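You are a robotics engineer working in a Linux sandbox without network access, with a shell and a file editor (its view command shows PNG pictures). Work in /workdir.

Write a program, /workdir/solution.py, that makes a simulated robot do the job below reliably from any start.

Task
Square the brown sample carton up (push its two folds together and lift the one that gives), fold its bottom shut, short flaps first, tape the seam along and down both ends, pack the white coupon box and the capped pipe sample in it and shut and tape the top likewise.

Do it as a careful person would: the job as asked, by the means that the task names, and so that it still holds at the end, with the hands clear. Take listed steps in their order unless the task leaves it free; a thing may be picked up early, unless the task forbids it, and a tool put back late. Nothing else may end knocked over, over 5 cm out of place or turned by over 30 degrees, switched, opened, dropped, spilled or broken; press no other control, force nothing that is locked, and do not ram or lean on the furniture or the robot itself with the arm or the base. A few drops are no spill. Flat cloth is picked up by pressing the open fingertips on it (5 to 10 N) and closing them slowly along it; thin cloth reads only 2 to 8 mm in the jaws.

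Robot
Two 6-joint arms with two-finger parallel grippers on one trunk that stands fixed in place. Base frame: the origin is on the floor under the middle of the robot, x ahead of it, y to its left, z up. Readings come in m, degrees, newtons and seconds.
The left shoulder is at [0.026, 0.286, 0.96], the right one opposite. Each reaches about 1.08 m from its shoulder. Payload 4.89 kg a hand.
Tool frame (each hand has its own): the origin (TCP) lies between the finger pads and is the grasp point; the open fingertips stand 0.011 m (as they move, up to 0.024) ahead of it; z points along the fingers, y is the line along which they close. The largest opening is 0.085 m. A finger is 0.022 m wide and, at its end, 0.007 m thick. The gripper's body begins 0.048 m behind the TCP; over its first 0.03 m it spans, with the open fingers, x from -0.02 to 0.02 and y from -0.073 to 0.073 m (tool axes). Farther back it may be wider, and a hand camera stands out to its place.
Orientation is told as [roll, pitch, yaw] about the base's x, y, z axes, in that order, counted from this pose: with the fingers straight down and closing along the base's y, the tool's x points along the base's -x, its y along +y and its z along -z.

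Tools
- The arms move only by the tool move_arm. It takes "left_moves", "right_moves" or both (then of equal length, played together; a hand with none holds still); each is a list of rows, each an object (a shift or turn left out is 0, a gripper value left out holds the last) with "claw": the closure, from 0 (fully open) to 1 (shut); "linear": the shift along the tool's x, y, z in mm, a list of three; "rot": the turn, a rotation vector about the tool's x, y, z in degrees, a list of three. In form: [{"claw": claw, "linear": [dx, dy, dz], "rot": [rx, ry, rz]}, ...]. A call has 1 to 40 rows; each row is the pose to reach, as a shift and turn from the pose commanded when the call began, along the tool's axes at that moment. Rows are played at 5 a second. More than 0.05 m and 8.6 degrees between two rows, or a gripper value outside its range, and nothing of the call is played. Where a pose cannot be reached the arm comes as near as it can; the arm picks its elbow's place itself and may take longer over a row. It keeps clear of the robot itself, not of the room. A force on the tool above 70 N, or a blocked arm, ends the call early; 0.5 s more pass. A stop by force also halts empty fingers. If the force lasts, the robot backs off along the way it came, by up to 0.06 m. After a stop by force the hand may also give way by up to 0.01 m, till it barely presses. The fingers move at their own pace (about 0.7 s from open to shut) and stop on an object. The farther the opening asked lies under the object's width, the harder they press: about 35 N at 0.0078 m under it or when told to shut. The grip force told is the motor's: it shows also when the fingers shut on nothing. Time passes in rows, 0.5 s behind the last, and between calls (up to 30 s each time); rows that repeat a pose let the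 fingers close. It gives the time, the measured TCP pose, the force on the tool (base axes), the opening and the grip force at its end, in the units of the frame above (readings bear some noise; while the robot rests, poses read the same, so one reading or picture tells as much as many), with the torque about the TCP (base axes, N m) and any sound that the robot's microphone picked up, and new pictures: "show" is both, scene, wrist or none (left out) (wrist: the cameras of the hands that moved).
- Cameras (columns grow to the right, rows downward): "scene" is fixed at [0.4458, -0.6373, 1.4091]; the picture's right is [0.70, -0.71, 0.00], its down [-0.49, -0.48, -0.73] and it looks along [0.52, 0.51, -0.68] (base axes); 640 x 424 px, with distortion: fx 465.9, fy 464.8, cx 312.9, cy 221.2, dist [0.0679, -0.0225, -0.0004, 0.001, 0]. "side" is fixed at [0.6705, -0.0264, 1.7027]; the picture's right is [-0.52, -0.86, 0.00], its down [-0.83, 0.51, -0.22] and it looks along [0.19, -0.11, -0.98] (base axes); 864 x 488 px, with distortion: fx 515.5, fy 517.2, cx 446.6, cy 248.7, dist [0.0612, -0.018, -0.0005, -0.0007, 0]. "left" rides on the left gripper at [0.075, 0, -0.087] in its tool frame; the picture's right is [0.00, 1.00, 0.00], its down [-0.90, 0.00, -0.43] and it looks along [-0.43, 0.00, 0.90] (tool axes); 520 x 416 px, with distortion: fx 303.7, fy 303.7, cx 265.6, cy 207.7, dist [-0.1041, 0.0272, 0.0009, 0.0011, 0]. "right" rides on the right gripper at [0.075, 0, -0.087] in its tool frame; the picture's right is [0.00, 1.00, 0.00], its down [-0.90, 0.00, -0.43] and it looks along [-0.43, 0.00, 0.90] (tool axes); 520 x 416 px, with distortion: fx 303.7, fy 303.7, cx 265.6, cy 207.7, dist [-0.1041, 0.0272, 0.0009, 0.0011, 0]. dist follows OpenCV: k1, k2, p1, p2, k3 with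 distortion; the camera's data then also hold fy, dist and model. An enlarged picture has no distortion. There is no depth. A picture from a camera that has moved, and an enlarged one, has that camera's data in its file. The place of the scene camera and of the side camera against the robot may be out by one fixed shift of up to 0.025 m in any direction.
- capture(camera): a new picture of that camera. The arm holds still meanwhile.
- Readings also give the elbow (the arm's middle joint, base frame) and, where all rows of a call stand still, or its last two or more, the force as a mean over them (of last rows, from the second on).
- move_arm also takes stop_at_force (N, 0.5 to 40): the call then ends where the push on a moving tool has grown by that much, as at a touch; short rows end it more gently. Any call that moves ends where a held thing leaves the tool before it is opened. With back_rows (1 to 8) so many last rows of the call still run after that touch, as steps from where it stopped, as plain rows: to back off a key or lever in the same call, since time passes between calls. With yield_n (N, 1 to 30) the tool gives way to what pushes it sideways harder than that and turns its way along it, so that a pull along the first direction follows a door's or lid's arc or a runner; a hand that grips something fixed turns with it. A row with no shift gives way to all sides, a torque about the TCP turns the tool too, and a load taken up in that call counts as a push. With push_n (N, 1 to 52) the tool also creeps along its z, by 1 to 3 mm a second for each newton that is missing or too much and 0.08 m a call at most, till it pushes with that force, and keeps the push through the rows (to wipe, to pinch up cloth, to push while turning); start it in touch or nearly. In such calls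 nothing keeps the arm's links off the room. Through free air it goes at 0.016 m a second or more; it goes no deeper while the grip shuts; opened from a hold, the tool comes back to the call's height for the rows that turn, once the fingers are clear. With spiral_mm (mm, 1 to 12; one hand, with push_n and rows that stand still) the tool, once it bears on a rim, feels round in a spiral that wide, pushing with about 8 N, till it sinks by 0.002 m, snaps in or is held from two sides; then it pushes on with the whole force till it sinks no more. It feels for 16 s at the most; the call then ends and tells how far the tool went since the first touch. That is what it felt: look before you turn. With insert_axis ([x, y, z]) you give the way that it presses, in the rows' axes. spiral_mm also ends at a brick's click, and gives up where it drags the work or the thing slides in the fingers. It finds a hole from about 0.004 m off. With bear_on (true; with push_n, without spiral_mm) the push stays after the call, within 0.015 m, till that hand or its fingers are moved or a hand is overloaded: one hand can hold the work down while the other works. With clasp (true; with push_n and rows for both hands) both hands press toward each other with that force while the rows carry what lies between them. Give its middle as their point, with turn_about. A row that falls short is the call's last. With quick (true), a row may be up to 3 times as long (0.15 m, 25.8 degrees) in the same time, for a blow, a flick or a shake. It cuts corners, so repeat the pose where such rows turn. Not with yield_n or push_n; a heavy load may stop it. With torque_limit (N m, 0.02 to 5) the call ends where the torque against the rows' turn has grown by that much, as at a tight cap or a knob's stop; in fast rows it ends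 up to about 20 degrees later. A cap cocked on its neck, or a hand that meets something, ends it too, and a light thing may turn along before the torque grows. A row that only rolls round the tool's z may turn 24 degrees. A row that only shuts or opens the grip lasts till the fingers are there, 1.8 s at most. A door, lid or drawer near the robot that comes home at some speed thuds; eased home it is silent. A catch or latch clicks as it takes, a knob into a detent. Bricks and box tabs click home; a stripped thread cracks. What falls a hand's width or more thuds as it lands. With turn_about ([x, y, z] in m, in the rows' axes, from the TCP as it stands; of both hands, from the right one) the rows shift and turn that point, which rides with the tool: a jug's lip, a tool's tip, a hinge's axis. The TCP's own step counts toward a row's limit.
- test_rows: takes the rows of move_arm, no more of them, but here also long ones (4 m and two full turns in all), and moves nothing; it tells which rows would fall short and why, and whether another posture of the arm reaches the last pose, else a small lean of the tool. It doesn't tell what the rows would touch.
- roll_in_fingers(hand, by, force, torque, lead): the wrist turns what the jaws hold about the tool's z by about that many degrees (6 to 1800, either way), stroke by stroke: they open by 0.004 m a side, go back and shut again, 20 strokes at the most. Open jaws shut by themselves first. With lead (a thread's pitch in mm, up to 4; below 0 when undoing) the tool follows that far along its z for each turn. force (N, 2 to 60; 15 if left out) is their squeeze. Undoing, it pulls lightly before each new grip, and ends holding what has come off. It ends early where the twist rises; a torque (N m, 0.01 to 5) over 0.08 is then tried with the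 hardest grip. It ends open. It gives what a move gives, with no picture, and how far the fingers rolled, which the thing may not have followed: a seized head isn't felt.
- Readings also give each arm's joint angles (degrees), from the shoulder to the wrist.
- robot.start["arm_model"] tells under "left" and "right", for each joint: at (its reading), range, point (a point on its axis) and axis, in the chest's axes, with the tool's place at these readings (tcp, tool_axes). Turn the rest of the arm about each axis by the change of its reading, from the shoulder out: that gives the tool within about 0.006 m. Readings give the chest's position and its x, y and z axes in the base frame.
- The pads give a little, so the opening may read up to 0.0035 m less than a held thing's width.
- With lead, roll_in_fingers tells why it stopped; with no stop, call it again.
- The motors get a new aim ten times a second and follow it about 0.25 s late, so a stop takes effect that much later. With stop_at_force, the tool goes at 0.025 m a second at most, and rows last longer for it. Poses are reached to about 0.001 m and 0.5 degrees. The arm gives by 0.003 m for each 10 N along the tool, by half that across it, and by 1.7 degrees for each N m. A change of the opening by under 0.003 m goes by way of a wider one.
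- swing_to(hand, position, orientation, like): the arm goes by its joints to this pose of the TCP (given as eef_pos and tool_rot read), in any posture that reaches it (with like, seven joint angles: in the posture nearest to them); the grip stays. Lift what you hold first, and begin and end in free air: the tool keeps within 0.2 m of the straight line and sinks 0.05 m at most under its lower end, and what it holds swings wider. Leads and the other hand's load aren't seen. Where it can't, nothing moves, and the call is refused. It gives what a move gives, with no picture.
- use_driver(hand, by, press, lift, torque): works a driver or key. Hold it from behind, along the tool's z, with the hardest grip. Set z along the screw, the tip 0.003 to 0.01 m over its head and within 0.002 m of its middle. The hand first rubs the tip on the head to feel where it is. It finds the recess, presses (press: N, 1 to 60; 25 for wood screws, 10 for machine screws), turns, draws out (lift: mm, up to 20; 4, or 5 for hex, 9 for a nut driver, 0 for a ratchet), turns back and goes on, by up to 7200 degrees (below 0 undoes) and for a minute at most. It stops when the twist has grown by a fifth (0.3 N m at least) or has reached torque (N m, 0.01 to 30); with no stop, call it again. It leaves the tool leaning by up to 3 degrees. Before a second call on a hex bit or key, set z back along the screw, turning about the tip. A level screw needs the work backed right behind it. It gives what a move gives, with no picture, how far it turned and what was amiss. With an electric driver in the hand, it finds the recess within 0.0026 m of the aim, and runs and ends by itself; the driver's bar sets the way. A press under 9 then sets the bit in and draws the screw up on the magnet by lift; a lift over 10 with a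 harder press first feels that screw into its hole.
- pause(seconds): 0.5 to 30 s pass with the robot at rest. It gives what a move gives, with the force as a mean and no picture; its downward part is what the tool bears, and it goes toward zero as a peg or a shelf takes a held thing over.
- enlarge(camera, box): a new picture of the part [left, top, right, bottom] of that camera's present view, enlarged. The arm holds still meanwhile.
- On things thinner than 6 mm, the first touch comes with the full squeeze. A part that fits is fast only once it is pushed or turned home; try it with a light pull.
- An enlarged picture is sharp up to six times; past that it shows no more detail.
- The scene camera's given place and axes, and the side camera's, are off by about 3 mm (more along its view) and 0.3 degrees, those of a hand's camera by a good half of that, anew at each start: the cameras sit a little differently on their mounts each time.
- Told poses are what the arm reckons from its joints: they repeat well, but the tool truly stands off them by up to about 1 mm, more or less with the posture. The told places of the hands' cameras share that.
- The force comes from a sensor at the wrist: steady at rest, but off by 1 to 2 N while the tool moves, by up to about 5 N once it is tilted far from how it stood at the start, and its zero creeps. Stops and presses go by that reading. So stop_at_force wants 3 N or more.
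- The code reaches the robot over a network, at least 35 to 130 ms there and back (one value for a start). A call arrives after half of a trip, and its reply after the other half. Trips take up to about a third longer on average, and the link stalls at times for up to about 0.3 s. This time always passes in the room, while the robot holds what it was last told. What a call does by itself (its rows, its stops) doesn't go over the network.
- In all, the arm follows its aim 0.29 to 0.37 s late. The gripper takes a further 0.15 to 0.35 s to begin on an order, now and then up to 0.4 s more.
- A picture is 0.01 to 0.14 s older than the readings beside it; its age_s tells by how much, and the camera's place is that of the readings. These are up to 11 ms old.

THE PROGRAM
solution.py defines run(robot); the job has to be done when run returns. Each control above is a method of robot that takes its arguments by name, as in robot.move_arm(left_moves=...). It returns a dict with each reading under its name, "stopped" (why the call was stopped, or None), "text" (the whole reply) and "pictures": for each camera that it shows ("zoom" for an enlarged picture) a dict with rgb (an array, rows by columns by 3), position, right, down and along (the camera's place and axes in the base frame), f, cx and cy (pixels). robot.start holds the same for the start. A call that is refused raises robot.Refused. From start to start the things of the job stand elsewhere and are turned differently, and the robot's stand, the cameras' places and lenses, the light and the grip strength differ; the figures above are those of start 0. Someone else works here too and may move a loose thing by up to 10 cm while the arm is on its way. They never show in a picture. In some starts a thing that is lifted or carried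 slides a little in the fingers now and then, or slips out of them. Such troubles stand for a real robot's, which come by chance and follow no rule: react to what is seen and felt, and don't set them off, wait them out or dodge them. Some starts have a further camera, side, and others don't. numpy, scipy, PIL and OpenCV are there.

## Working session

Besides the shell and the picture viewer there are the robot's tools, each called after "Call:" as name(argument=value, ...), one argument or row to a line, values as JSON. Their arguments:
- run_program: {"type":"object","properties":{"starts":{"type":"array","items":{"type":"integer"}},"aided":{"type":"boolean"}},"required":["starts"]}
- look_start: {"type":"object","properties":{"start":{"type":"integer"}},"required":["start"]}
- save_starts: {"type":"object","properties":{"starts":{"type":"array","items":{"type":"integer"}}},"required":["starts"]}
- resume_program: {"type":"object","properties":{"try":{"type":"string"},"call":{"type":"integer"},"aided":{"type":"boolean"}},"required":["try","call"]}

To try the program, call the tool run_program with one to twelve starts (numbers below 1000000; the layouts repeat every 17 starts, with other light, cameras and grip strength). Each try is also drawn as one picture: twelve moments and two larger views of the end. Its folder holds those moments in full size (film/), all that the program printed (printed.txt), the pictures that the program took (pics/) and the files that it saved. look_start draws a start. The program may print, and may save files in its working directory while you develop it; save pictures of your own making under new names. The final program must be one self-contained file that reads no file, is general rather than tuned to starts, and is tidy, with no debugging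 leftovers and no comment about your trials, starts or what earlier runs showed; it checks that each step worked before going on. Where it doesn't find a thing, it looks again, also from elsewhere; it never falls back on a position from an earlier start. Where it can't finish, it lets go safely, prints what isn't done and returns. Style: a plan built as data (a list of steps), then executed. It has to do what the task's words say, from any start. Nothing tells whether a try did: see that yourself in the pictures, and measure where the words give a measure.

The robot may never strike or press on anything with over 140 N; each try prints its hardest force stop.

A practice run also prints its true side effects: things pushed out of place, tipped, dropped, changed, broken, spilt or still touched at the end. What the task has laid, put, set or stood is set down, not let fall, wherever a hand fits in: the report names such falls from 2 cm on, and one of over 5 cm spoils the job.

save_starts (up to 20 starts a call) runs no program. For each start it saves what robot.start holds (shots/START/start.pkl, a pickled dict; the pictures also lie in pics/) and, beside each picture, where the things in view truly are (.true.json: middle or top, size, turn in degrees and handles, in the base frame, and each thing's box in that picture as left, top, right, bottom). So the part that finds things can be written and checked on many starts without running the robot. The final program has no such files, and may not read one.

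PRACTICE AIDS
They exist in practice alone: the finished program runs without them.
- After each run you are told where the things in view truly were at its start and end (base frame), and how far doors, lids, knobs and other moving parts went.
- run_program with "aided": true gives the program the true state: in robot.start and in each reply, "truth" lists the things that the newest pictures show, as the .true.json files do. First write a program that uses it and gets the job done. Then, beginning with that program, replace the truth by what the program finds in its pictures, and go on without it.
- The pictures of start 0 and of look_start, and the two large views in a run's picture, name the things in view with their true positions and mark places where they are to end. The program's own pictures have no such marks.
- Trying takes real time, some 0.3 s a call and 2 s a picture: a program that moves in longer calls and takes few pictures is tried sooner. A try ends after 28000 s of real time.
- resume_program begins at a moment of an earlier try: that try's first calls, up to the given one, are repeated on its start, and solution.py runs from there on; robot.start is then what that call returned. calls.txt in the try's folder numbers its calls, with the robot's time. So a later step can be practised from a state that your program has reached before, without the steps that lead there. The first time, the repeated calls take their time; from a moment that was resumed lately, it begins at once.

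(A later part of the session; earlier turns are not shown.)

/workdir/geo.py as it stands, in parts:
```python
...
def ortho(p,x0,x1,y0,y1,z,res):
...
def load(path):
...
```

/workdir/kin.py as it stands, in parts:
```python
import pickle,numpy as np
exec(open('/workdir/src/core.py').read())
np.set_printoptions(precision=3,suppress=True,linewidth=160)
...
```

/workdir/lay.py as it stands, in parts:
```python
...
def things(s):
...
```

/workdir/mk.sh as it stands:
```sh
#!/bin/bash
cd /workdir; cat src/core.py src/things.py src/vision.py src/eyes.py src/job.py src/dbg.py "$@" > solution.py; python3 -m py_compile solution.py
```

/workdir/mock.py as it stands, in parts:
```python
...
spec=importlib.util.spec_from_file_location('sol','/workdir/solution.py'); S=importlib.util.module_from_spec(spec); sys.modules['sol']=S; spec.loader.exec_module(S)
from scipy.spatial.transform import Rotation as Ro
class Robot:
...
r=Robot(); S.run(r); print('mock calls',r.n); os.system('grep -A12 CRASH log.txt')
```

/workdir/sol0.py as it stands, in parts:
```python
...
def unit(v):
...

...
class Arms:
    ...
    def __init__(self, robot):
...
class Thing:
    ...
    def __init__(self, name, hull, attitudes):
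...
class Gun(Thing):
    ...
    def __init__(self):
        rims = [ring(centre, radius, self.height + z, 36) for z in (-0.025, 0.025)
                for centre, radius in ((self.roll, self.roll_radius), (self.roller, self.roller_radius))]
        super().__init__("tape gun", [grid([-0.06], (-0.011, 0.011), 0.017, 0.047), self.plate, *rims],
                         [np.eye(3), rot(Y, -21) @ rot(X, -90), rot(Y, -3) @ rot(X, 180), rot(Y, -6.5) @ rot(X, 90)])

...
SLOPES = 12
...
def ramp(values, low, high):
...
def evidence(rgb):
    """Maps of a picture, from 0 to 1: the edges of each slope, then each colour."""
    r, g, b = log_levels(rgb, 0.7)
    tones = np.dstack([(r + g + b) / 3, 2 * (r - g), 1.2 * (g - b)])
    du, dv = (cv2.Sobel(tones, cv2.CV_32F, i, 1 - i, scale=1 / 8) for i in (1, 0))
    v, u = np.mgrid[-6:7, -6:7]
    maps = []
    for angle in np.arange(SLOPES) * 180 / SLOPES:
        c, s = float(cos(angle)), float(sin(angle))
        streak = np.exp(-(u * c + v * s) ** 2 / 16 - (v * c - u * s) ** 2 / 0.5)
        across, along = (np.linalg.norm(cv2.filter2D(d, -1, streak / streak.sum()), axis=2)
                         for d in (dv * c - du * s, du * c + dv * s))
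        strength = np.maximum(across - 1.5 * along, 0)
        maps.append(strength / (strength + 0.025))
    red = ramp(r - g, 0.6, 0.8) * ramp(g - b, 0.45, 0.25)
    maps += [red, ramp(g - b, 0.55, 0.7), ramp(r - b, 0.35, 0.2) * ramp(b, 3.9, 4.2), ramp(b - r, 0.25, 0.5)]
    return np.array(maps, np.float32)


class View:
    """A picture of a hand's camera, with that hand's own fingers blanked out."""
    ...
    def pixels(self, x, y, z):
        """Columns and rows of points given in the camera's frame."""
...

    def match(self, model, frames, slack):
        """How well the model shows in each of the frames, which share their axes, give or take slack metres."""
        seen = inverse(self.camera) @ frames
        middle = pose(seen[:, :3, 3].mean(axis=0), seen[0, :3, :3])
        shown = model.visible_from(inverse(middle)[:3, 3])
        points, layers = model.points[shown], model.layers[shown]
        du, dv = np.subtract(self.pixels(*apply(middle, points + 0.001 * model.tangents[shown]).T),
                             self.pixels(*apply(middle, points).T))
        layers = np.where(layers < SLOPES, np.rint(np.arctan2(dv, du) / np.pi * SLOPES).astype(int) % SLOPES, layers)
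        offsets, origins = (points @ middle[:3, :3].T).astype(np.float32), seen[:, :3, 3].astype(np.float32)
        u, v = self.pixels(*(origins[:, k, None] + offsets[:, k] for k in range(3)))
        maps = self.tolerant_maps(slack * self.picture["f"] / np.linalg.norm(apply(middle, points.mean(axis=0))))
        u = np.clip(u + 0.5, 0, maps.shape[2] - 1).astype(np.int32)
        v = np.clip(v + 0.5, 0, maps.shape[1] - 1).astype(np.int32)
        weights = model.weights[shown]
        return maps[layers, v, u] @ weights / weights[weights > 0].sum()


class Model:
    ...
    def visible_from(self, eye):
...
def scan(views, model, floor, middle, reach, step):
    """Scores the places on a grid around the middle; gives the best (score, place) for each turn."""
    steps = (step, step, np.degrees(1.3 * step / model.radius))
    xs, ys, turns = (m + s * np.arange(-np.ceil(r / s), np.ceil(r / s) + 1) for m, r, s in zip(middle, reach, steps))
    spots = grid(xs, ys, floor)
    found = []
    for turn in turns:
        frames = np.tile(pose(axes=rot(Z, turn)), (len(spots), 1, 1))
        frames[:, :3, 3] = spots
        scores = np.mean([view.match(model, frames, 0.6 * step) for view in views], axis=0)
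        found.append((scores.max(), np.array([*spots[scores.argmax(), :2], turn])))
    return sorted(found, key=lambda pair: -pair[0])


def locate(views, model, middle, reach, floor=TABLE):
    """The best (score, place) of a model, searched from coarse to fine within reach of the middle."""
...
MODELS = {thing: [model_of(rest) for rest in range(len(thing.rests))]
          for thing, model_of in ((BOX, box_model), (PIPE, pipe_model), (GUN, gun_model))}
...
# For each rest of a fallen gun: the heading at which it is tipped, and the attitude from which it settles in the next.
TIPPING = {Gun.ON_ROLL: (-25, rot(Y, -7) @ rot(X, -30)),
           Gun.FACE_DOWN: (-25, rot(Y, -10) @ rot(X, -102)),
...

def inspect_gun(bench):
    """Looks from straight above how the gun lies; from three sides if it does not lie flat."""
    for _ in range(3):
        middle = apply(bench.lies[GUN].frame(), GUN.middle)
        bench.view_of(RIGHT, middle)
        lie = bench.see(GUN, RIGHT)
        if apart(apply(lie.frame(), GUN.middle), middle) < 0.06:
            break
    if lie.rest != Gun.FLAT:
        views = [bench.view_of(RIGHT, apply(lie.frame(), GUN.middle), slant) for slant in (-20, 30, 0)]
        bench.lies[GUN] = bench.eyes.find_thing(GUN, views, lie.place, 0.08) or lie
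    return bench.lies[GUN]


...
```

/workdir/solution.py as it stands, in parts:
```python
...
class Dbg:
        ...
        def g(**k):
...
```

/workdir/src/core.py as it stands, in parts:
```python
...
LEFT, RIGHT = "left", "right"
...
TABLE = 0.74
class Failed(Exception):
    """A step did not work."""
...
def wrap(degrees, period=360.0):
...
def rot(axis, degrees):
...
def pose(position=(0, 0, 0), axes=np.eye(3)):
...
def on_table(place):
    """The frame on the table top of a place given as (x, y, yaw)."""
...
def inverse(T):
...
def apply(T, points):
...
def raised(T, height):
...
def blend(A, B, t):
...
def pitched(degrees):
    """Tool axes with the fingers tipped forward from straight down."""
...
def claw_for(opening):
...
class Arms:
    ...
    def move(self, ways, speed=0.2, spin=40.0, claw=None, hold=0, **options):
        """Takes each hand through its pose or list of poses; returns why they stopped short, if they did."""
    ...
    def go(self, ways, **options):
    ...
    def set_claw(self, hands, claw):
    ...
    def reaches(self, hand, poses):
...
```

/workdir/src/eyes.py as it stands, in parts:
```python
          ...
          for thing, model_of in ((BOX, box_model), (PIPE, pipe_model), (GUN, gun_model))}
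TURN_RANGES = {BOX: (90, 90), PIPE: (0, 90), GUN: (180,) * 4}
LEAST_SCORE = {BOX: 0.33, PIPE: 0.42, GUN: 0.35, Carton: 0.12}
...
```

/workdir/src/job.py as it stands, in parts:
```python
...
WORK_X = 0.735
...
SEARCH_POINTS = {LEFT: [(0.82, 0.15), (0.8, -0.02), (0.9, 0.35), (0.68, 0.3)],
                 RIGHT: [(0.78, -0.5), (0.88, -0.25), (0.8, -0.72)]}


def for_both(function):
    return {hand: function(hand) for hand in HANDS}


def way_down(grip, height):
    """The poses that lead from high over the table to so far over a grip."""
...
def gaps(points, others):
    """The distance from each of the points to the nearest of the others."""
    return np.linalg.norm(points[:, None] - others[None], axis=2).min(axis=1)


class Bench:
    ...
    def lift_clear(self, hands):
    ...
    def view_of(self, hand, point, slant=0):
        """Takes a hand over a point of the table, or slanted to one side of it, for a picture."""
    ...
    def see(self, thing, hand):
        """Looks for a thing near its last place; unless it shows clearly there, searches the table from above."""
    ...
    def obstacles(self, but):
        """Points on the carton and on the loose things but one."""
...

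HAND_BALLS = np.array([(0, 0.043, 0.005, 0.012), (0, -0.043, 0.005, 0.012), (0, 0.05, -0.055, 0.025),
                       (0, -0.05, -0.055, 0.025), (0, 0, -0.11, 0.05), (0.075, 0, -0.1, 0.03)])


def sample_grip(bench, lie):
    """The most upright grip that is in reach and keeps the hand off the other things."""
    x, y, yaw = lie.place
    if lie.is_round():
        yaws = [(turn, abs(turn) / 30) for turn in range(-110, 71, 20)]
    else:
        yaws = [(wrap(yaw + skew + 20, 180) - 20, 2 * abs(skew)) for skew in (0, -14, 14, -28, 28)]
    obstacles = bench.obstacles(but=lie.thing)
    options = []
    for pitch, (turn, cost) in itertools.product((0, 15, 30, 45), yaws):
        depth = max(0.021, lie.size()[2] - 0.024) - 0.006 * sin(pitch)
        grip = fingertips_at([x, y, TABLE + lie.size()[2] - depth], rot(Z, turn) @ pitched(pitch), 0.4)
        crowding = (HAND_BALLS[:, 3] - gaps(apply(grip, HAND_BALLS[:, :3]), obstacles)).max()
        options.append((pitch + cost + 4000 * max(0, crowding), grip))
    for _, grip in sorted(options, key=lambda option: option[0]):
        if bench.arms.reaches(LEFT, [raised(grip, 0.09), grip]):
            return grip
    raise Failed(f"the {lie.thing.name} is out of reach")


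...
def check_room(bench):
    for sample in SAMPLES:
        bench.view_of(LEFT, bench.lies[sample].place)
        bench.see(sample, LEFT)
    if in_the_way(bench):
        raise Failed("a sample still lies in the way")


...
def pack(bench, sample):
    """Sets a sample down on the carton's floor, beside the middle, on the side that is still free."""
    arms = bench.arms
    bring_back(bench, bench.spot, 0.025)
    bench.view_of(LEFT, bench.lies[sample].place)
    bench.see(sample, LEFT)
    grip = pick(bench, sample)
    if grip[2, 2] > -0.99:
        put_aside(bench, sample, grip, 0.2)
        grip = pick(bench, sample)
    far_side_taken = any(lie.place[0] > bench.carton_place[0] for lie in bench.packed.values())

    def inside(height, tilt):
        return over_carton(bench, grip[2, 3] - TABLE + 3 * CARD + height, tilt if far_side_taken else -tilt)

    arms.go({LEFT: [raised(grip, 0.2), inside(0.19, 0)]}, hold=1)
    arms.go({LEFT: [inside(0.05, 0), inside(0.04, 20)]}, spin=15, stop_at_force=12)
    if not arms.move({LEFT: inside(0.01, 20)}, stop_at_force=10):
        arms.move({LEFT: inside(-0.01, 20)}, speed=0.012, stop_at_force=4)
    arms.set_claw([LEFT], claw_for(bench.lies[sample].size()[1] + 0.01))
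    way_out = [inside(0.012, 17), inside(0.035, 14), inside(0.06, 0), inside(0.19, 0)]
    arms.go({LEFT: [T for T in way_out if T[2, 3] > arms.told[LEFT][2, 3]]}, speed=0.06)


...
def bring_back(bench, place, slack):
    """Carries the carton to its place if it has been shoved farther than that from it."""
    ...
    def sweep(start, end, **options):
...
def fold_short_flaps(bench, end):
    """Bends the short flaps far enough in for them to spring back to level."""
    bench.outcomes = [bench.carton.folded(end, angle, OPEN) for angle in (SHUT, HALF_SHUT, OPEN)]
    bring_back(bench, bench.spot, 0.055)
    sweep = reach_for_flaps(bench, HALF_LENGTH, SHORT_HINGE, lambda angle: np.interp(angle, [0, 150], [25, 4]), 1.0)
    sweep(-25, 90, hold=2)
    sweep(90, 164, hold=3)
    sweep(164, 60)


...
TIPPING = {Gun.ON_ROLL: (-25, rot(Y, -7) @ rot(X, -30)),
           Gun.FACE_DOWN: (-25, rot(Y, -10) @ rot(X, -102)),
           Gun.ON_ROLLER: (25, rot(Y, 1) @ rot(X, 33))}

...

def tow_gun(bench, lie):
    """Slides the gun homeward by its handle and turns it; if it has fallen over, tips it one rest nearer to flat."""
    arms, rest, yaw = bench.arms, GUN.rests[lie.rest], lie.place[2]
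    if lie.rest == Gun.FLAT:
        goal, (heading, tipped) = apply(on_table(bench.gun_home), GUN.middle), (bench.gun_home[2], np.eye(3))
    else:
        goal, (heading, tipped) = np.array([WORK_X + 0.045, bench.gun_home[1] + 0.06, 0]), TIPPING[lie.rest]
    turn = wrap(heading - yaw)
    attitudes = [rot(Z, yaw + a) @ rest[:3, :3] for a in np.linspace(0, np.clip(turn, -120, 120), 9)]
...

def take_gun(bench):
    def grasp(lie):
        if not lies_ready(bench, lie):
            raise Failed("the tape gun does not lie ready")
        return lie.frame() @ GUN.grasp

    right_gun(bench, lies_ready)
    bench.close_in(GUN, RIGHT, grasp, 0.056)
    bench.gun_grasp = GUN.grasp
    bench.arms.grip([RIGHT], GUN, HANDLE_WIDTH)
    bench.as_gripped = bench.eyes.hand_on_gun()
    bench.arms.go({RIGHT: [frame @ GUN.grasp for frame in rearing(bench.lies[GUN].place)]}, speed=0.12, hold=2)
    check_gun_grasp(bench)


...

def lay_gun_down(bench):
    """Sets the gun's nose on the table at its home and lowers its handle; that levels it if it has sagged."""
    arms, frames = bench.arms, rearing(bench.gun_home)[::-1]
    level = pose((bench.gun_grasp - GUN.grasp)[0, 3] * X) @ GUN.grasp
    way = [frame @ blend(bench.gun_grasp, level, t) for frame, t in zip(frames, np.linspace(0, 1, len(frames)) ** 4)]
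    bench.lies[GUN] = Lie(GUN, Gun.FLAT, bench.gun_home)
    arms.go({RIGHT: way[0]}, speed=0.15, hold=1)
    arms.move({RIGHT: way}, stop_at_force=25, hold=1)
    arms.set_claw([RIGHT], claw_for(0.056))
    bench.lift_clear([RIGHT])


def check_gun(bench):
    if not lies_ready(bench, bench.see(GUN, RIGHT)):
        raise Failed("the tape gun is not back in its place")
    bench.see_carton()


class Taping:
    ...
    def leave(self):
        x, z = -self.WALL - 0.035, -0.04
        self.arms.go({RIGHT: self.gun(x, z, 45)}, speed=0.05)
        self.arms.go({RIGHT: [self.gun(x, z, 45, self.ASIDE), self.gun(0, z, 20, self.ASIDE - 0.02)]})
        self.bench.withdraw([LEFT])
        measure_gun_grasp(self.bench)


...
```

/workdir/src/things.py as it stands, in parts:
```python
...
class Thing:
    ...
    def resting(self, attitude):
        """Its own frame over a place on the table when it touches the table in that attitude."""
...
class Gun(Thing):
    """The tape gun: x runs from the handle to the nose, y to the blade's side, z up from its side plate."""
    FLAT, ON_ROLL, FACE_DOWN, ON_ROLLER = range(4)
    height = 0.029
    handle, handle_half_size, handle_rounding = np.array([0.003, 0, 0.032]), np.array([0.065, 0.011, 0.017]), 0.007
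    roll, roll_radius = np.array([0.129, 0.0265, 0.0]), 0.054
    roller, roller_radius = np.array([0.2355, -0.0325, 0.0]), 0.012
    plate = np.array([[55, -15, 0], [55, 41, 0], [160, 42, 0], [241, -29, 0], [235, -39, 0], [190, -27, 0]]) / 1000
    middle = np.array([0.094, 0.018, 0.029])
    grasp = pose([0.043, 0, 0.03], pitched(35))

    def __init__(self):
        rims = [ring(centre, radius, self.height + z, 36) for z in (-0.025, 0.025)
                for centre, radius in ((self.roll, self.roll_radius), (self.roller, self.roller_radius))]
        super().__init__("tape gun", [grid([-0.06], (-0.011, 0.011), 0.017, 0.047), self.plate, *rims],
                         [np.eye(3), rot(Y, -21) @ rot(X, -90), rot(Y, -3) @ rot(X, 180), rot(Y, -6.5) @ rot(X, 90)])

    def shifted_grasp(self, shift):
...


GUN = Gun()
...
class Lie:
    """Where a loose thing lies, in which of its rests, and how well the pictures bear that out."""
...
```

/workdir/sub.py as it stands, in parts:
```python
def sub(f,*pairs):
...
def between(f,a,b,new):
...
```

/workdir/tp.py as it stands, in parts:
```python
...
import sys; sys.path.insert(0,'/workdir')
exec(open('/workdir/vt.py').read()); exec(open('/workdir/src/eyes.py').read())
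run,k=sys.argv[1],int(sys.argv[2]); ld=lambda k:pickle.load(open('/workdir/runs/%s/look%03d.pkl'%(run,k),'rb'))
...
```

```bash
cd /workdir; cat > t3.py <<'E'
from geo import *
import glob
ims=[]
for s in range(100,117):
    d=glob.glob(f'runs/04[49]_start{s}')[0]
    fs=sorted(glob.glob(d+'/pics/*_right.png'))
    o=None
    for f in fs[:3]+[f for f in fs if 120<int(f.split('/')[-1][:3])<160][:0]:
        p=load(f); q=ortho(p,0.5,1.2,-1.0,-0.15,0.74,0.0034)
        o=q if o is None else np.where(q.sum(2,keepdims=True)>0,q,o)
    o=np.ascontiguousarray(o)
    for x in (0.6,0.8,1.0): cv2.line(o,(0,int((1.2-x)/.0034)),(500,int((1.2-x)/.0034)),(0,255,0),1)
    for y in (-0.8,-0.6,-0.4): cv2.line(o,(int((-.15-y)/.0034),0),(int((-.15-y)/.0034),500),(0,255,0),1)
    cv2.putText(o,str(s%17),(5,20),0,0.7,(255,255,0),2)
    ims.append(o)
ims+= [ims[0]*0]
cv2.imwrite('v/a.png',np.vstack([np.hstack(ims[6*i:6*i+6]) for i in range(3)])[...,::-1])
E
python3 t3.py
```

```text
(no output)
```

View /workdir/v/a.png

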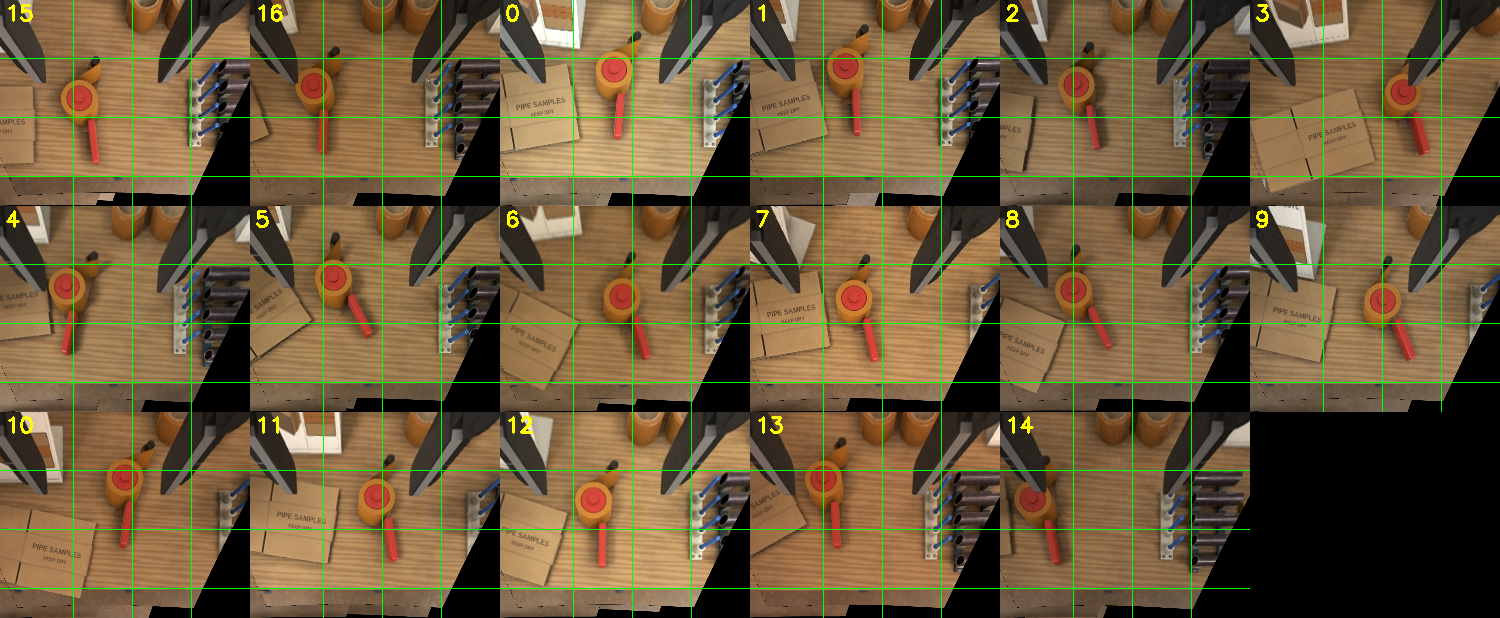

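```bash
cd /workdir; cat sub.py; cat > e.py <<'E'
from sub import *
sub('src/things.py',
("FLAT, ON_ROLL, FACE_DOWN, ON_ROLLER = range(4)","FLAT, ON_ROLL, FACE_DOWN, ON_ROLLER, ON_NOSE = range(5)"),
("""[np.eye(3), rot(Y, -21) @ rot(X, -90), rot(Y, -3) @ rot(X, 180), rot(Y, -6.5) @ rot(X, 90)])""",
"""[np.eye(3), rot(Y, -21) @ rot(X, -90), rot(Y, -3) @ rot(X, 180), rot(Y, -6.5) @ rot(X, 90),
                          rot(Y, 49.5) @ rot(X, -90)])"""))
sub('src/eyes.py',("GUN: (180,) * 4}","GUN: (180,) * len(GUN.rests)}"))
sub('src/core.py',("from scipy.spatial.transform","from scipy.spatial.distance import cdist\nfrom scipy.spatial.transform"))
sub('src/job.py',
("""    return np.linalg.norm(points[:, None] - others[None], axis=2).min(axis=1)
""",'''    return cdist(points, others).min(axis=1)


def crowding(tools, obstacles, margin=0.0):
    """How far the hand, in the worst of these poses, comes within the margin of the obstacles."""
    balls = np.vstack([apply(tool, HAND_BALLS[:, :3]) for tool in tools])
    return max(0, margin + (np.tile(HAND_BALLS[:, 3], len(tools)) - gaps(balls, obstacles)).max())
'''),
("""HAND_BALLS = np.array([(0, 0.043, 0.005, 0.012), (0, -0.043, 0.005, 0.012), (0, 0.05, -0.055, 0.025),
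                       (0, -0.05, -0.055, 0.025), (0, 0, -0.11, 0.05), (0.075, 0, -0.1, 0.03)])


def sample_grip""","def sample_grip"),
("""(0.88, -0.25), (0.8, -0.72)]}
""","""(0.88, -0.25), (0.8, -0.72)]}
# The open hand as balls: x, y, z in the tool's frame, and the radius.
HAND_BALLS = np.array([(0, 0.043, 0.005, 0.012), (0, -0.043, 0.005, 0.012), (0, 0.05, -0.055, 0.025),
                       (0, -0.05, -0.055, 0.025), (0.075, 0, -0.1, 0.03),
                       (0, 0, -0.11, 0.05), (0, 0, -0.17, 0.05), (0, 0, -0.24, 0.06)])
"""),
("""        crowding = (HAND_BALLS[:, 3] - gaps(apply(grip, HAND_BALLS[:, :3]), obstacles)).max()
        options.append((pitch + cost + 4000 * max(0, crowding), grip))
""","""        options.append((pitch + cost + 4000 * crowding([grip], obstacles), grip))
"""),
("""    bring_back(bench, bench.spot, 0.025)
    bench.view_of(LEFT, bench.lies[sample].place)
    bench.see(sample, LEFT)
    grip = pick""","""    bench.view_of(LEFT, bench.lies[sample].place)
    elbow_room = np.clip(bench.see(sample, LEFT).place[1] - bench.spot[1] - 0.215, -0.08, 0)
    bring_back(bench, bench.spot + elbow_room * Y, 0.025)
    grip = pick"""),
('''    """Bends the short flaps far enough in for them to spring back to level."""''','''    """Bends the short flaps in almost to the walls, from where they spring back to level."""'''),
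("""    sweep(90, 164, hold=3)
    sweep(164, 60)""","""    sweep(90, 170, hold=3)
    sweep(170, 60)"""),
("""           Gun.ON_ROLLER: (25, rot(Y, 1) @ rot(X, 33))}""","""           Gun.ON_ROLLER: (60, rot(Y, 1) @ rot(X, 33)),
           Gun.ON_NOSE: (-35, rot(X, 62) @ GUN.rests[Gun.ON_NOSE][:3, :3])}"""),
("self.gun(0, z, 20, self.ASIDE - 0.02)]","self.gun(0.03, z, 15, self.ASIDE - 0.08)]"),
)
between('src/job.py','def tow_gun','def take_gun(','''def tow_way(bench, lie, most_turn):
    """The gun's frames as it slides to where it has room and turns there; then it tips, or if flat goes home."""
    rest, yaw = GUN.rests[lie.rest], lie.place[2]
    heading, tipped = TIPPING.get(lie.rest, (bench.gun_home[2], None))
    x, y = WORK_X + 0.045, min(bench.gun_home[1] + 0.06, bench.carton_place[1] - 0.32)

    def frame(attitude, x=x):
        return on_table(([x, y, 0] - attitude @ GUN.middle) * [1, 1, 0]) @ GUN.resting(attitude)

    turn = wrap(heading - yaw)
    way = [frame(lie.frame()[:3, :3], apply(lie.frame(), GUN.middle)[0])]
    way += [frame(rot(Z, yaw + a) @ rest[:3, :3]) for a in np.linspace(0, np.clip(turn, -most_turn, most_turn), 9)]
    if abs(turn) <= most_turn and lie.rest == Gun.FLAT:
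        way += [on_table(bench.gun_home)]
    elif abs(turn) <= most_turn:
        way += [frame(rot(Z, heading) @ blend(rest, pose(axes=tipped), t)[:3, :3]) for t in np.linspace(0.1, 1, 10)]
    return [raised(T, 0.002) for T in way]


def plan_tow(bench, lie):
    """The grip on the handle, and the hand's poses after it, that are in reach and keep clearest of all things."""
    handle = apply(lie.frame(), GUN.handle + 0.015 * X) + 0.004 * Z
    others, gun = bench.obstacles(but=GUN), apply(lie.frame(), GUN.hull)
    options = []
    for most_turn in (120, 60, 0):
        shifts = [frame @ inverse(lie.frame()) for frame in tow_way(bench, lie, most_turn)]
        for lean, pitch, flip in itertools.product((np.eye(3), rot(Y, -15), rot(X, 20)), (15, 0, -20), (0, 180)):
            grip = pose(handle, lean @ rot(Z, lie.place[2]) @ pitched(pitch) @ rot(Z, flip))
            poses = [shift @ grip for shift in shifts]
            crowded = crowding([raised(grip, 0.05), grip, *poses], others, 0.012) + crowding([grip], gun)
            options.append((len(options) + 4000 * crowded, grip, poses))
    for _, grip, poses in sorted(options, key=lambda option: option[0]):
        if bench.arms.reaches(RIGHT, [*way_down(grip, 0.12), grip, *poses]):
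            return grip, poses
    raise Failed("the fallen tape gun is out of reach")


def tow_gun(bench, lie):
    """Slides the gun homeward by its handle and turns it; if it has fallen over, tips it one rest nearer to flat."""
    arms = bench.arms
    grip, poses = plan_tow(bench, lie)
    arms.go({RIGHT: way_down(grip, 0.12)}, claw=claw_for(0.07), hold=1)
    arms.go({RIGHT: grip}, stop_at_force=10)
    arms.grip([RIGHT], GUN, 2 * abs(GUN.rests[lie.rest][1, :3]) @ GUN.handle_half_size)
    stop = arms.move({RIGHT: poses}, spin=15, stop_at_force=15, hold=1)
    x, y, _ = apply(arms.told[RIGHT] @ inverse(grip), lie.frame()[:3, 3])
    bench.lies[GUN] = replace(lie, place=np.array([x, y, 0]))
    arms.set_claw([RIGHT], claw_for(0.06))
    arms.go({RIGHT: arms.told[RIGHT] @ pose(-0.07 * Z)}, speed=0.05)
    if stop:
        raise Failed("towing the gun ended early: " + stop)


def rearing(place, borne):
    """The gun's frames from lying at a place to hanging nose down. The table bears its nose for a share of the way."""
    start = apply(on_table(place), GUN.grasp[:3, 3])
    end = np.array([WORK_X + 0.055, max(start[1] + 0.03, -0.52), 0])
    frames = []
    for t in np.linspace(0, 1, 19):
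        attitude = rot(Z, place[2] - t * (90 + wrap(place[2]))) @ rot(Y, 90 * t)
        x, y, _ = start + t * (end - start) - attitude @ GUN.grasp[:3, 3]
        clearance = np.interp(t, [borne, borne + 0.3], [0, 0.04])
        frames.append(raised(on_table((x, y, 0)) @ GUN.resting(attitude), clearance))
    return frames


''')
sub('src/job.py',("for frame in rearing(bench.lies[GUN].place)]}","for frame in rearing(bench.lies[GUN].place, 0.7)]}"))
between('src/job.py','def lay_gun_down','def check_gun(','''def lay_gun_down(bench):
    """Lowers the gun to its home, nose first, which levels it if it has sagged; tries flatter if the nose catches."""
    arms = bench.arms
    level = pose((bench.gun_grasp - GUN.grasp)[0, 3] * X) @ GUN.grasp
    bench.lies[GUN] = Lie(GUN, Gun.FLAT, bench.gun_home)
    for borne in (0.3, 0.15, 0):
        frames = rearing(bench.gun_home, borne)[::-1]
        way = [T @ blend(bench.gun_grasp, level, t) for T, t in zip(frames, np.linspace(0, 1, len(frames)) ** 4)]
        arms.go({RIGHT: way[0]}, speed=0.15, hold=1)
        arms.move({RIGHT: way}, stop_at_force=20, hold=1)
        if not arms.load(RIGHT) or arms.told[RIGHT][2, 3] < TABLE + 0.07:
            break
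    arms.set_claw([RIGHT], claw_for(0.056))
    bench.lift_clear([RIGHT])


''')
E
python3 e.py; cat mock.py; cat exp/stubs.py
```

```text
def sub(f,*pairs):
    s=open(f).read()
    for a,b in pairs:
        assert a in s,a
        s=s.replace(a,b)
    open(f,'w').write(s)
def between(f,a,b,new):
    s=open(f).read(); i=s.index(a); j=s.index(b,i); open(f,'w').write(s[:i]+new+s[j:])
# smoke test: runs solution.py against a kinematic mock with stub eyes
import sys,os,pickle,numpy as np,importlib.util
sys.path.insert(0,'/workdir'); import kin
os.makedirs('/tmp/mock',exist_ok=True); os.chdir('/tmp/mock')
spec=importlib.util.spec_from_file_location('sol','/workdir/solution.py'); S=importlib.util.module_from_spec(spec); sys.modules['sol']=S; spec.loader.exec_module(S)
from scipy.spatial.transform import Rotation as Ro
class Robot:
    class Refused(Exception): pass
    def __init__(s):
        s.start=kin.S; s.q={h:kin.q0(h) for h in S.HANDS}; s.T={h:kin.fk(h,s.q[h]) for h in S.HANDS}; s.o={h:.085 for h in S.HANDS}; s.n=0; s.rows=0
    def poses(s,h,rows): return [s.T[h]@S.pose(np.array(r['linear'])/1000,Ro.from_rotvec(np.radians(r['rot'])).as_matrix()) for r in rows]
    def reply(s,text=''):
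        r=dict(text=text,stopped=None,pictures=kin.S['pictures'])
        for h in S.HANDS: r.update({h+'_eef_pos':s.T[h][:3,3].tolist(),h+'_tool_rot':Ro.from_matrix(s.T[h][:3,:3]@S.FINGERS_DOWN).as_euler('xyz',degrees=True),h+'_wrist_force':[0,0,0],h+'_moment':[0,0,0],h+'_opening':s.o[h],h+'_gripper_force':0})
        return r
    def move_arm(s,**k):
        s.n+=1
        for h in S.HANDS:
            rows=k.get(h+'_moves')
            if not rows: continue
            assert len(rows)<=40; A=s.T[h]; w=0
            for T in s.poses(h,rows):
                assert np.linalg.norm((T-A)[:3,3])<=.05 and np.linalg.norm(S.turn_between(A,T))<=8.6; A=T
                q,e,_=kin.ik(h,T,s.q[h]); w=max(w,e)
                if e<.003: s.q[h]=q
            if w>.003: print('  reach',h,[f.name for f in __import__("traceback").extract_stack()[-5:-2]],T[:3,3],round(w,3))
            s.T[h]=T
            if 'claw' in rows[-1]: s.o[h]=max(.022,.085*(1-rows[-1]['claw']))
        return s.reply('heard: rip snap')
    def test_rows(s,**k):
        (n,rows),=k.items(); h=n[:-6]; q=s.q[h]
        for T in s.poses(h,rows):
            q,e,_=kin.ik(h,T,q)
            if e>.002: return dict(text='fall short')
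        return dict(text='ok')
    def capture(s,camera): return dict(pictures=kin.S['pictures'])
    def enlarge(s,**k): return dict(pictures=dict(zoom=kin.S["pictures"]["left"]))
    def pause(s,**k): return s.reply()
exec(open('/workdir/exp/stubs.py').read())
r=Robot(); S.run(r); print('mock calls',r.n); os.system('grep -A12 CRASH log.txt')
P={S.BOX:S.Lie(S.BOX,0,np.array([.844,-.059,67])),S.PIPE:S.Lie(S.PIPE,0,np.array([.651,-.096,0])),S.GUN:S.Lie(S.GUN,0,np.array([.76,-.62,5.]))}
S.Eyes.find_carton=lambda s,shapes,views,middle,reach:(shapes[3 if shapes[0].corner==S.FLAT and len(shapes)>3 else 0],np.array([.72,-.36,17]) if reach[0]>.15 else np.array(middle))
def ft(s,thing,views,near,*a,**k):
    if sys._getframe(2).f_code.co_name=='put_aside': P[thing]=S.Lie(thing,0,np.array([*s.arms.told['left'][:2,3],0]))
    if sys._getframe(1).f_code.co_name=='check_packed': return S.Lie(thing,0,near+[.03,0,0])
    return S.replace(P[thing],score=.6)
S.Eyes.find_thing=ft
S.Eyes.hand_on_gun=lambda s,c=None:np.zeros(5)
_ts=S.Eyes.taped_shares
S.Eyes.taped_shares=lambda s,*a:[1+0*v for v in _ts(s,*a)]
S.Arms.check_grip=lambda *a:None
S.Arms.press_down=lambda s,h,at,f:s.go({h:at(0)})
S.Taping.pressing=lambda s,n:7
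```

```bash
cd /workdir; cat > e.py <<'E'
from sub import *
sub('src/job.py',("""    x, y, _ = apply(arms.told[RIGHT] @ inverse(grip), lie.frame()[:3, 3])
    bench.lies[GUN] = replace(lie, place=np.array([x, y, 0]))
""","""    towed = arms.told[RIGHT] @ inverse(grip) @ lie.frame()
    bench.lies[GUN] = replace(lie, place=np.array([*towed[:2, 3], np.degrees(np.arctan2(towed[1, 0], towed[0, 0]))]))
"""))
E
python3 e.py; cat src/{core,things,vision,eyes,job}.py > sol0.py; cp sol0.py solution.py; python3 mock.py
cat > t4.py <<'E'
from sol0 import *
import json,time
np.set_printoptions(precision=3,suppress=True)
CAM=pose([0.075,0,-0.087],np.column_stack([[0,1,0],unit([-.9,0,-.43]),unit([-.43,0,.9])]))
def view(f):
    p=json.load(open(f[:-4]+'.json')); p['rgb']=cv2.imread(f)[...,::-1]
    C=pose(p['position'],np.column_stack([p[k] for k in('right','down','along')]))
    return View(p,C@inverse(CAM),0.085)
def draw(v,lie):
    im=v.picture['rgb'][...,::-1].copy(); m=MODELS[GUN][lie.rest]; F=inverse(v.camera)@on_table(lie.place)
    sh=m.visible_from(inverse(F)[:3,3])&(m.layers<SLOPES)
    for u,w in zip(*v.pixels(*apply(F,m.points[sh]).T)): cv2.circle(im,(int(u),int(w)),1,(0,255,0),-1)
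    return im
if __name__=='__main__':
    import glob,sys
    ims=[]
    for f,near in [('049_start116/pics/241_right',(.8,-.25)),('049_start116/pics/324_right',(.8,-.25))]+[(g[5:-4],(.76,-.43)) for g in sorted(glob.glob('runs/049_start121/pics/*_right.png'))[15:19]]:
        v=view('runs/'+f+'.png'); r=[locate([v],m,(*near,0),(.11,.11,180)) for m in MODELS[GUN]]
        k=int(np.argmax([a for a,_ in r])); print(f,np.array([a for a,_ in r]),r[k][1],apply(Lie(GUN,k,r[k][1]).frame(),GUN.middle)); ims.append(cv2.resize(draw(v,Lie(GUN,k,r[k][1])),None,fx=.8,fy=.8))
    cv2.imwrite('v/a.png',np.vstack([np.hstack(ims[:3]),np.hstack(ims[3:])]))
E
python3 t4.py
```

```text
  reach right ['succeeds', 'stand_up', 'go'] [ 0.58  -0.258  0.792] 0.016
The carton is packed, shut and taped.
mock calls 288
049_start116/pics/241_right [0.267 0.45  0.236 0.419 0.471] [   0.706   -0.224 -148.766] [ 0.681 -0.273  0.827]
049_start116/pics/324_right [0.278 0.341 0.251 0.308 0.295] [   0.764   -0.228 -162.612] [ 0.683 -0.284  0.789]
049_start121/pics/157_right [0.122 0.038 0.132 0.098 0.051] [  0.881  -0.342 120.442] [ 0.848 -0.251  0.766]
049_start121/pics/160_right [0.154 0.17  0.127 0.15  0.209] [ 0.844 -0.387 19.305] [ 0.879 -0.344  0.827]
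049_start121/pics/161_right [0.155 0.176 0.138 0.151 0.21 ] [ 0.844 -0.387 19.305] [ 0.879 -0.344  0.827]
049_start121/pics/165_right [0.159 0.152 0.171 0.154 0.142] [  0.887  -0.337 123.105] [ 0.85  -0.247  0.766]
```

View /workdir/v/a.png

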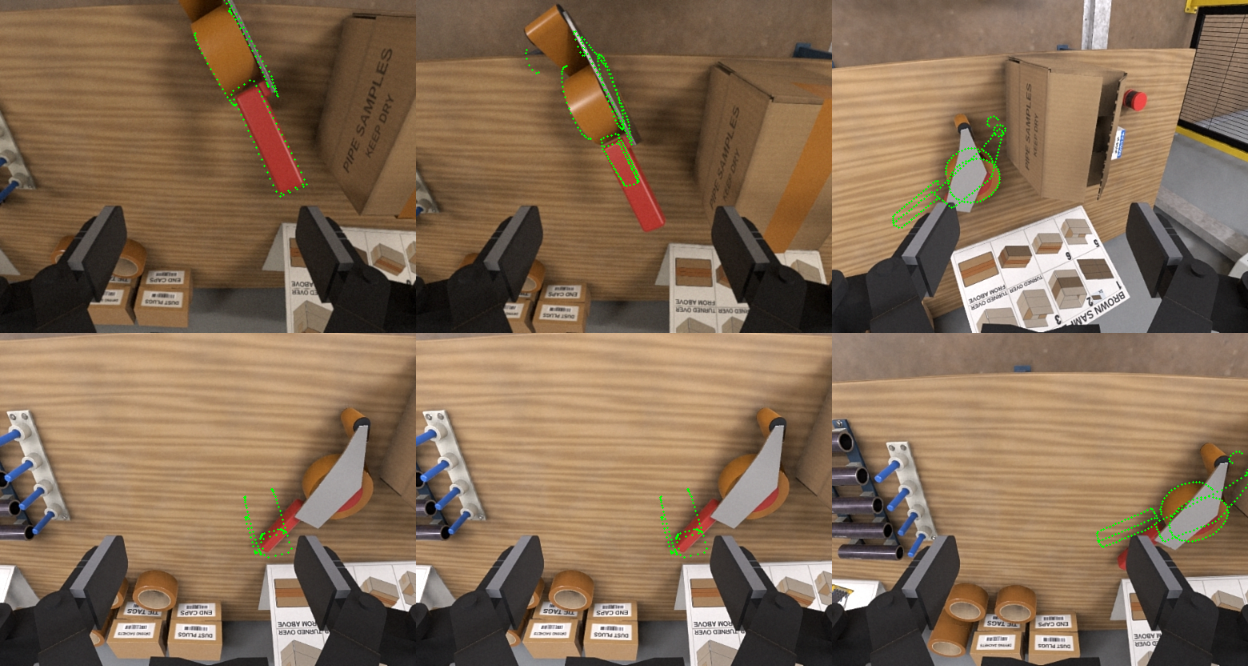

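```bash
cd /workdir; cat > t5.py <<'E'
from t4 import *
import glob
ims=[]
for f,lie in [('049_start116/pics/324_right',Lie(GUN,4,np.array([.706,-.224,-148.8]))),('049_start116/pics/148_right',Lie(GUN,0,np.array([.735,-.344,11]))),(sorted(glob.glob('runs/049_start121/pics/*_right.png'))[-4][5:-4],Lie(GUN,4,np.array([.73,-.456,-15]))),('049_start116/pics/368_right',Lie(GUN,1,np.array([.69,-.27,-25])))]:
    v=view('runs/'+f+'.png'); s,p=locate([v],MODELS[GUN][lie.rest],lie.place,(.02,.02,10)); print(f,s,p)
    ims.append(draw(v,Lie(GUN,lie.rest,p)))
cv2.imwrite('v/a.png',cv2.resize(np.vstack([np.hstack(ims[:2]),np.hstack(ims[2:])]),None,fx=1.25,fy=1.25))
E
python3 t5.py
```

```text
049_start116/pics/324_right 0.2990258524791542 [   0.699   -0.215 -140.472]
049_start116/pics/148_right 0.5174595800821572 [ 0.738 -0.343 10.701]
049_start121/pics/463_right 0.3372220988449903 [  0.732  -0.459 -12.729]
049_start116/pics/368_right 0.3383627023691241 [  0.678  -0.261 -28.95 ]
```

View /workdir/v/a.png

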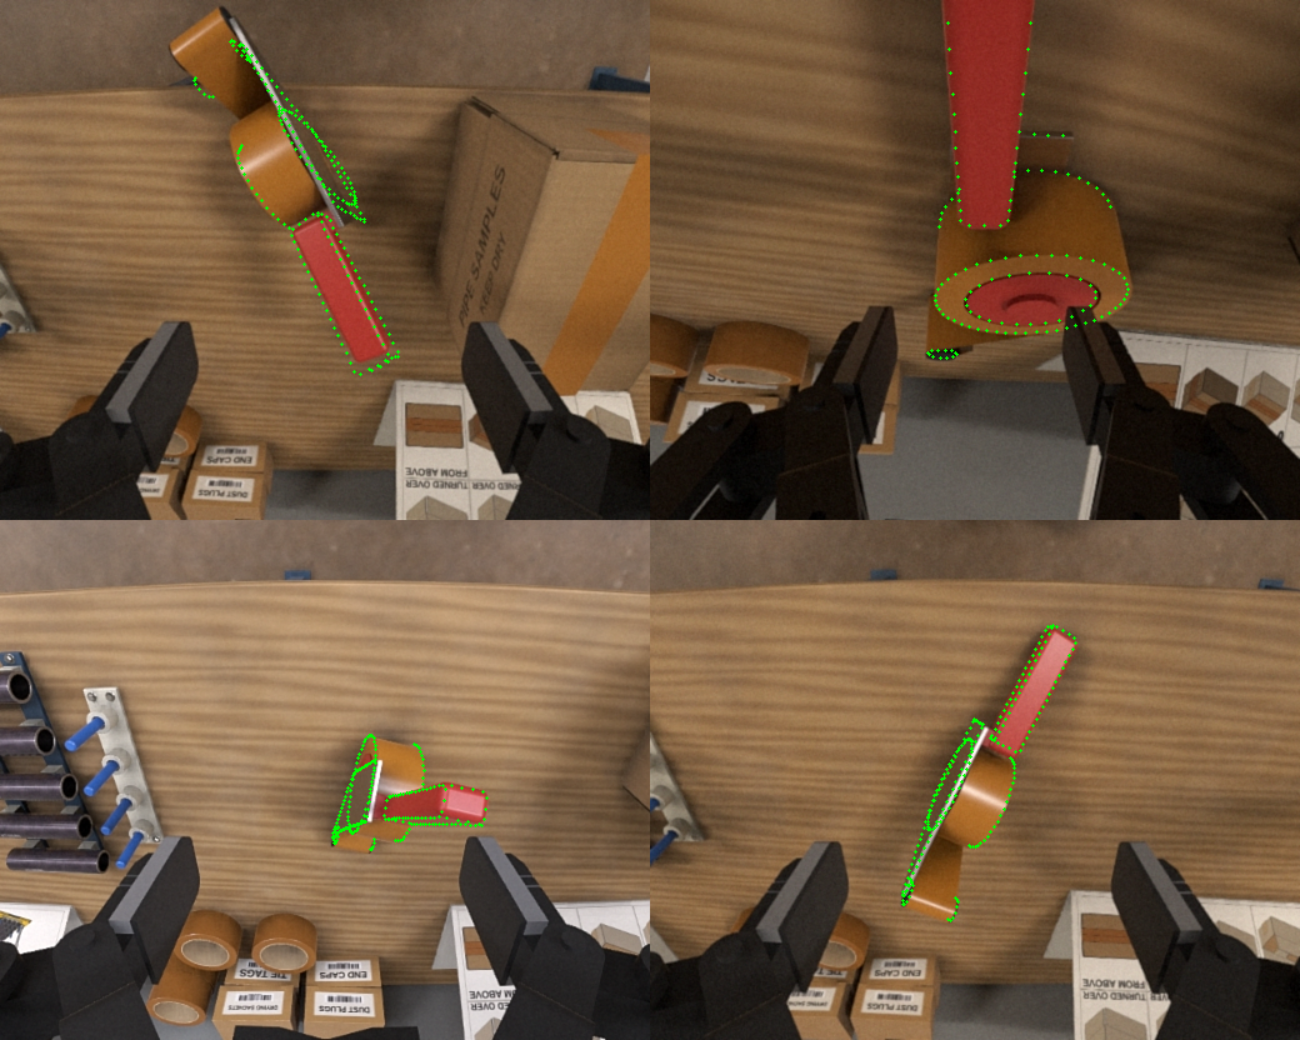

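```bash
cd /workdir
cat > e.py <<'E'
from sub import *
sub('src/things.py',
("FLAT, ON_ROLL, FACE_DOWN, ON_ROLLER, ON_NOSE = range(5)","FLAT, FACE_DOWN, ON_ROLLER, *ON_ROLL = range(11)"),
("""        super().__init__("tape gun", [grid""","""        on_roll = [rot(Y, pitch) @ rot(X, -90) for pitch in np.linspace(-21, 49.5, len(self.ON_ROLL))]
        super().__init__("tape gun", [grid"""),
("""[np.eye(3), rot(Y, -21) @ rot(X, -90), rot(Y, -3) @ rot(X, 180), rot(Y, -6.5) @ rot(X, 90),
                          rot(Y, 49.5) @ rot(X, -90)])""","""[np.eye(3), rot(Y, -3) @ rot(X, 180), rot(Y, -6.5) @ rot(X, 90), *on_roll])"""))
between('src/job.py','TIPPING = ','\n\ndef inspect_gun','''TIPPING = {Gun.FACE_DOWN: (-25, rot(Y, -14) @ rot(X, -102)),
           Gun.ON_ROLLER: (60, rot(Y, 1) @ rot(X, 33)),
           **{rest: (-25, rot(X, 60) @ GUN.rests[rest][:3, :3]) for rest in Gun.ON_ROLL}}
''')
sub('src/vision.py',
("red = ramp(r - g, 0.6, 0.8) * ramp(g - b, 0.45, 0.25)","red = ramp(r - g, 0.3, 0.45) * ramp(r - 2 * g + b, 0.3, 0.48)"),
("def match(self, model, frames, slack):","def match(self, model, frames, slack, stride):"),
("shown = model.visible_from(inverse(middle)[:3, 3])","shown = np.flatnonzero(model.visible_from(inverse(middle)[:3, 3]))[::stride]"),
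("""        scores = np.mean([view.match(model, frames, 0.6 * step) for view in views], axis=0)
        found.append((scores.max(), np.array([*spots[scores.argmax(), :2], turn])))
""","""        for stride in (7, 1) if len(spots) > 1000 else (1,):
            scores = np.mean([view.match(model, frames, 0.6 * step, stride) for view in views], axis=0)
            frames = frames[np.argsort(-scores)[:200]]
        found.append((scores.max(), np.array([*frames[0, :2, 3], turn])))
"""))
E
python3 e.py; cat src/{core,things,vision,eyes,job}.py > sol0.py
cat > t5.py <<'E'
from t4 import *
from geo import ortho,load
v=view('runs/049_start116/pics/145_right.png'); s,p=locate([v],MODELS[GUN][0],(.735,-.344,11),(.02,.02,10)); print(s,p)
ims=[]
for z in (0.054,0.004):
    xs,ys=np.meshgrid(np.arange(-.07,.26,.0004),np.arange(.09,-.06,-.0004))
    P=apply(inverse(v.camera)@on_table(p),np.dstack([xs,ys,xs*0+z])); u,w=v.pixels(*np.moveaxis(P,-1,0))
    im=cv2.remap(v.picture['rgb'][...,::-1].copy(),u.astype('f'),w.astype('f'),cv2.INTER_CUBIC)
    for x in range(-60,260,20):
        for y in range(-40,90,20): cv2.circle(im,(int((x+70)/.4),int((90-y)/.4)),2 if x%100 or y else 4,(0,255,0),-1)
    ims.append(im)
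cv2.imwrite('v/a.png',np.vstack(ims))
E
python3 t5.py
```

```text
0.6374444270884754 [ 0.736 -0.344 11.   ]
```

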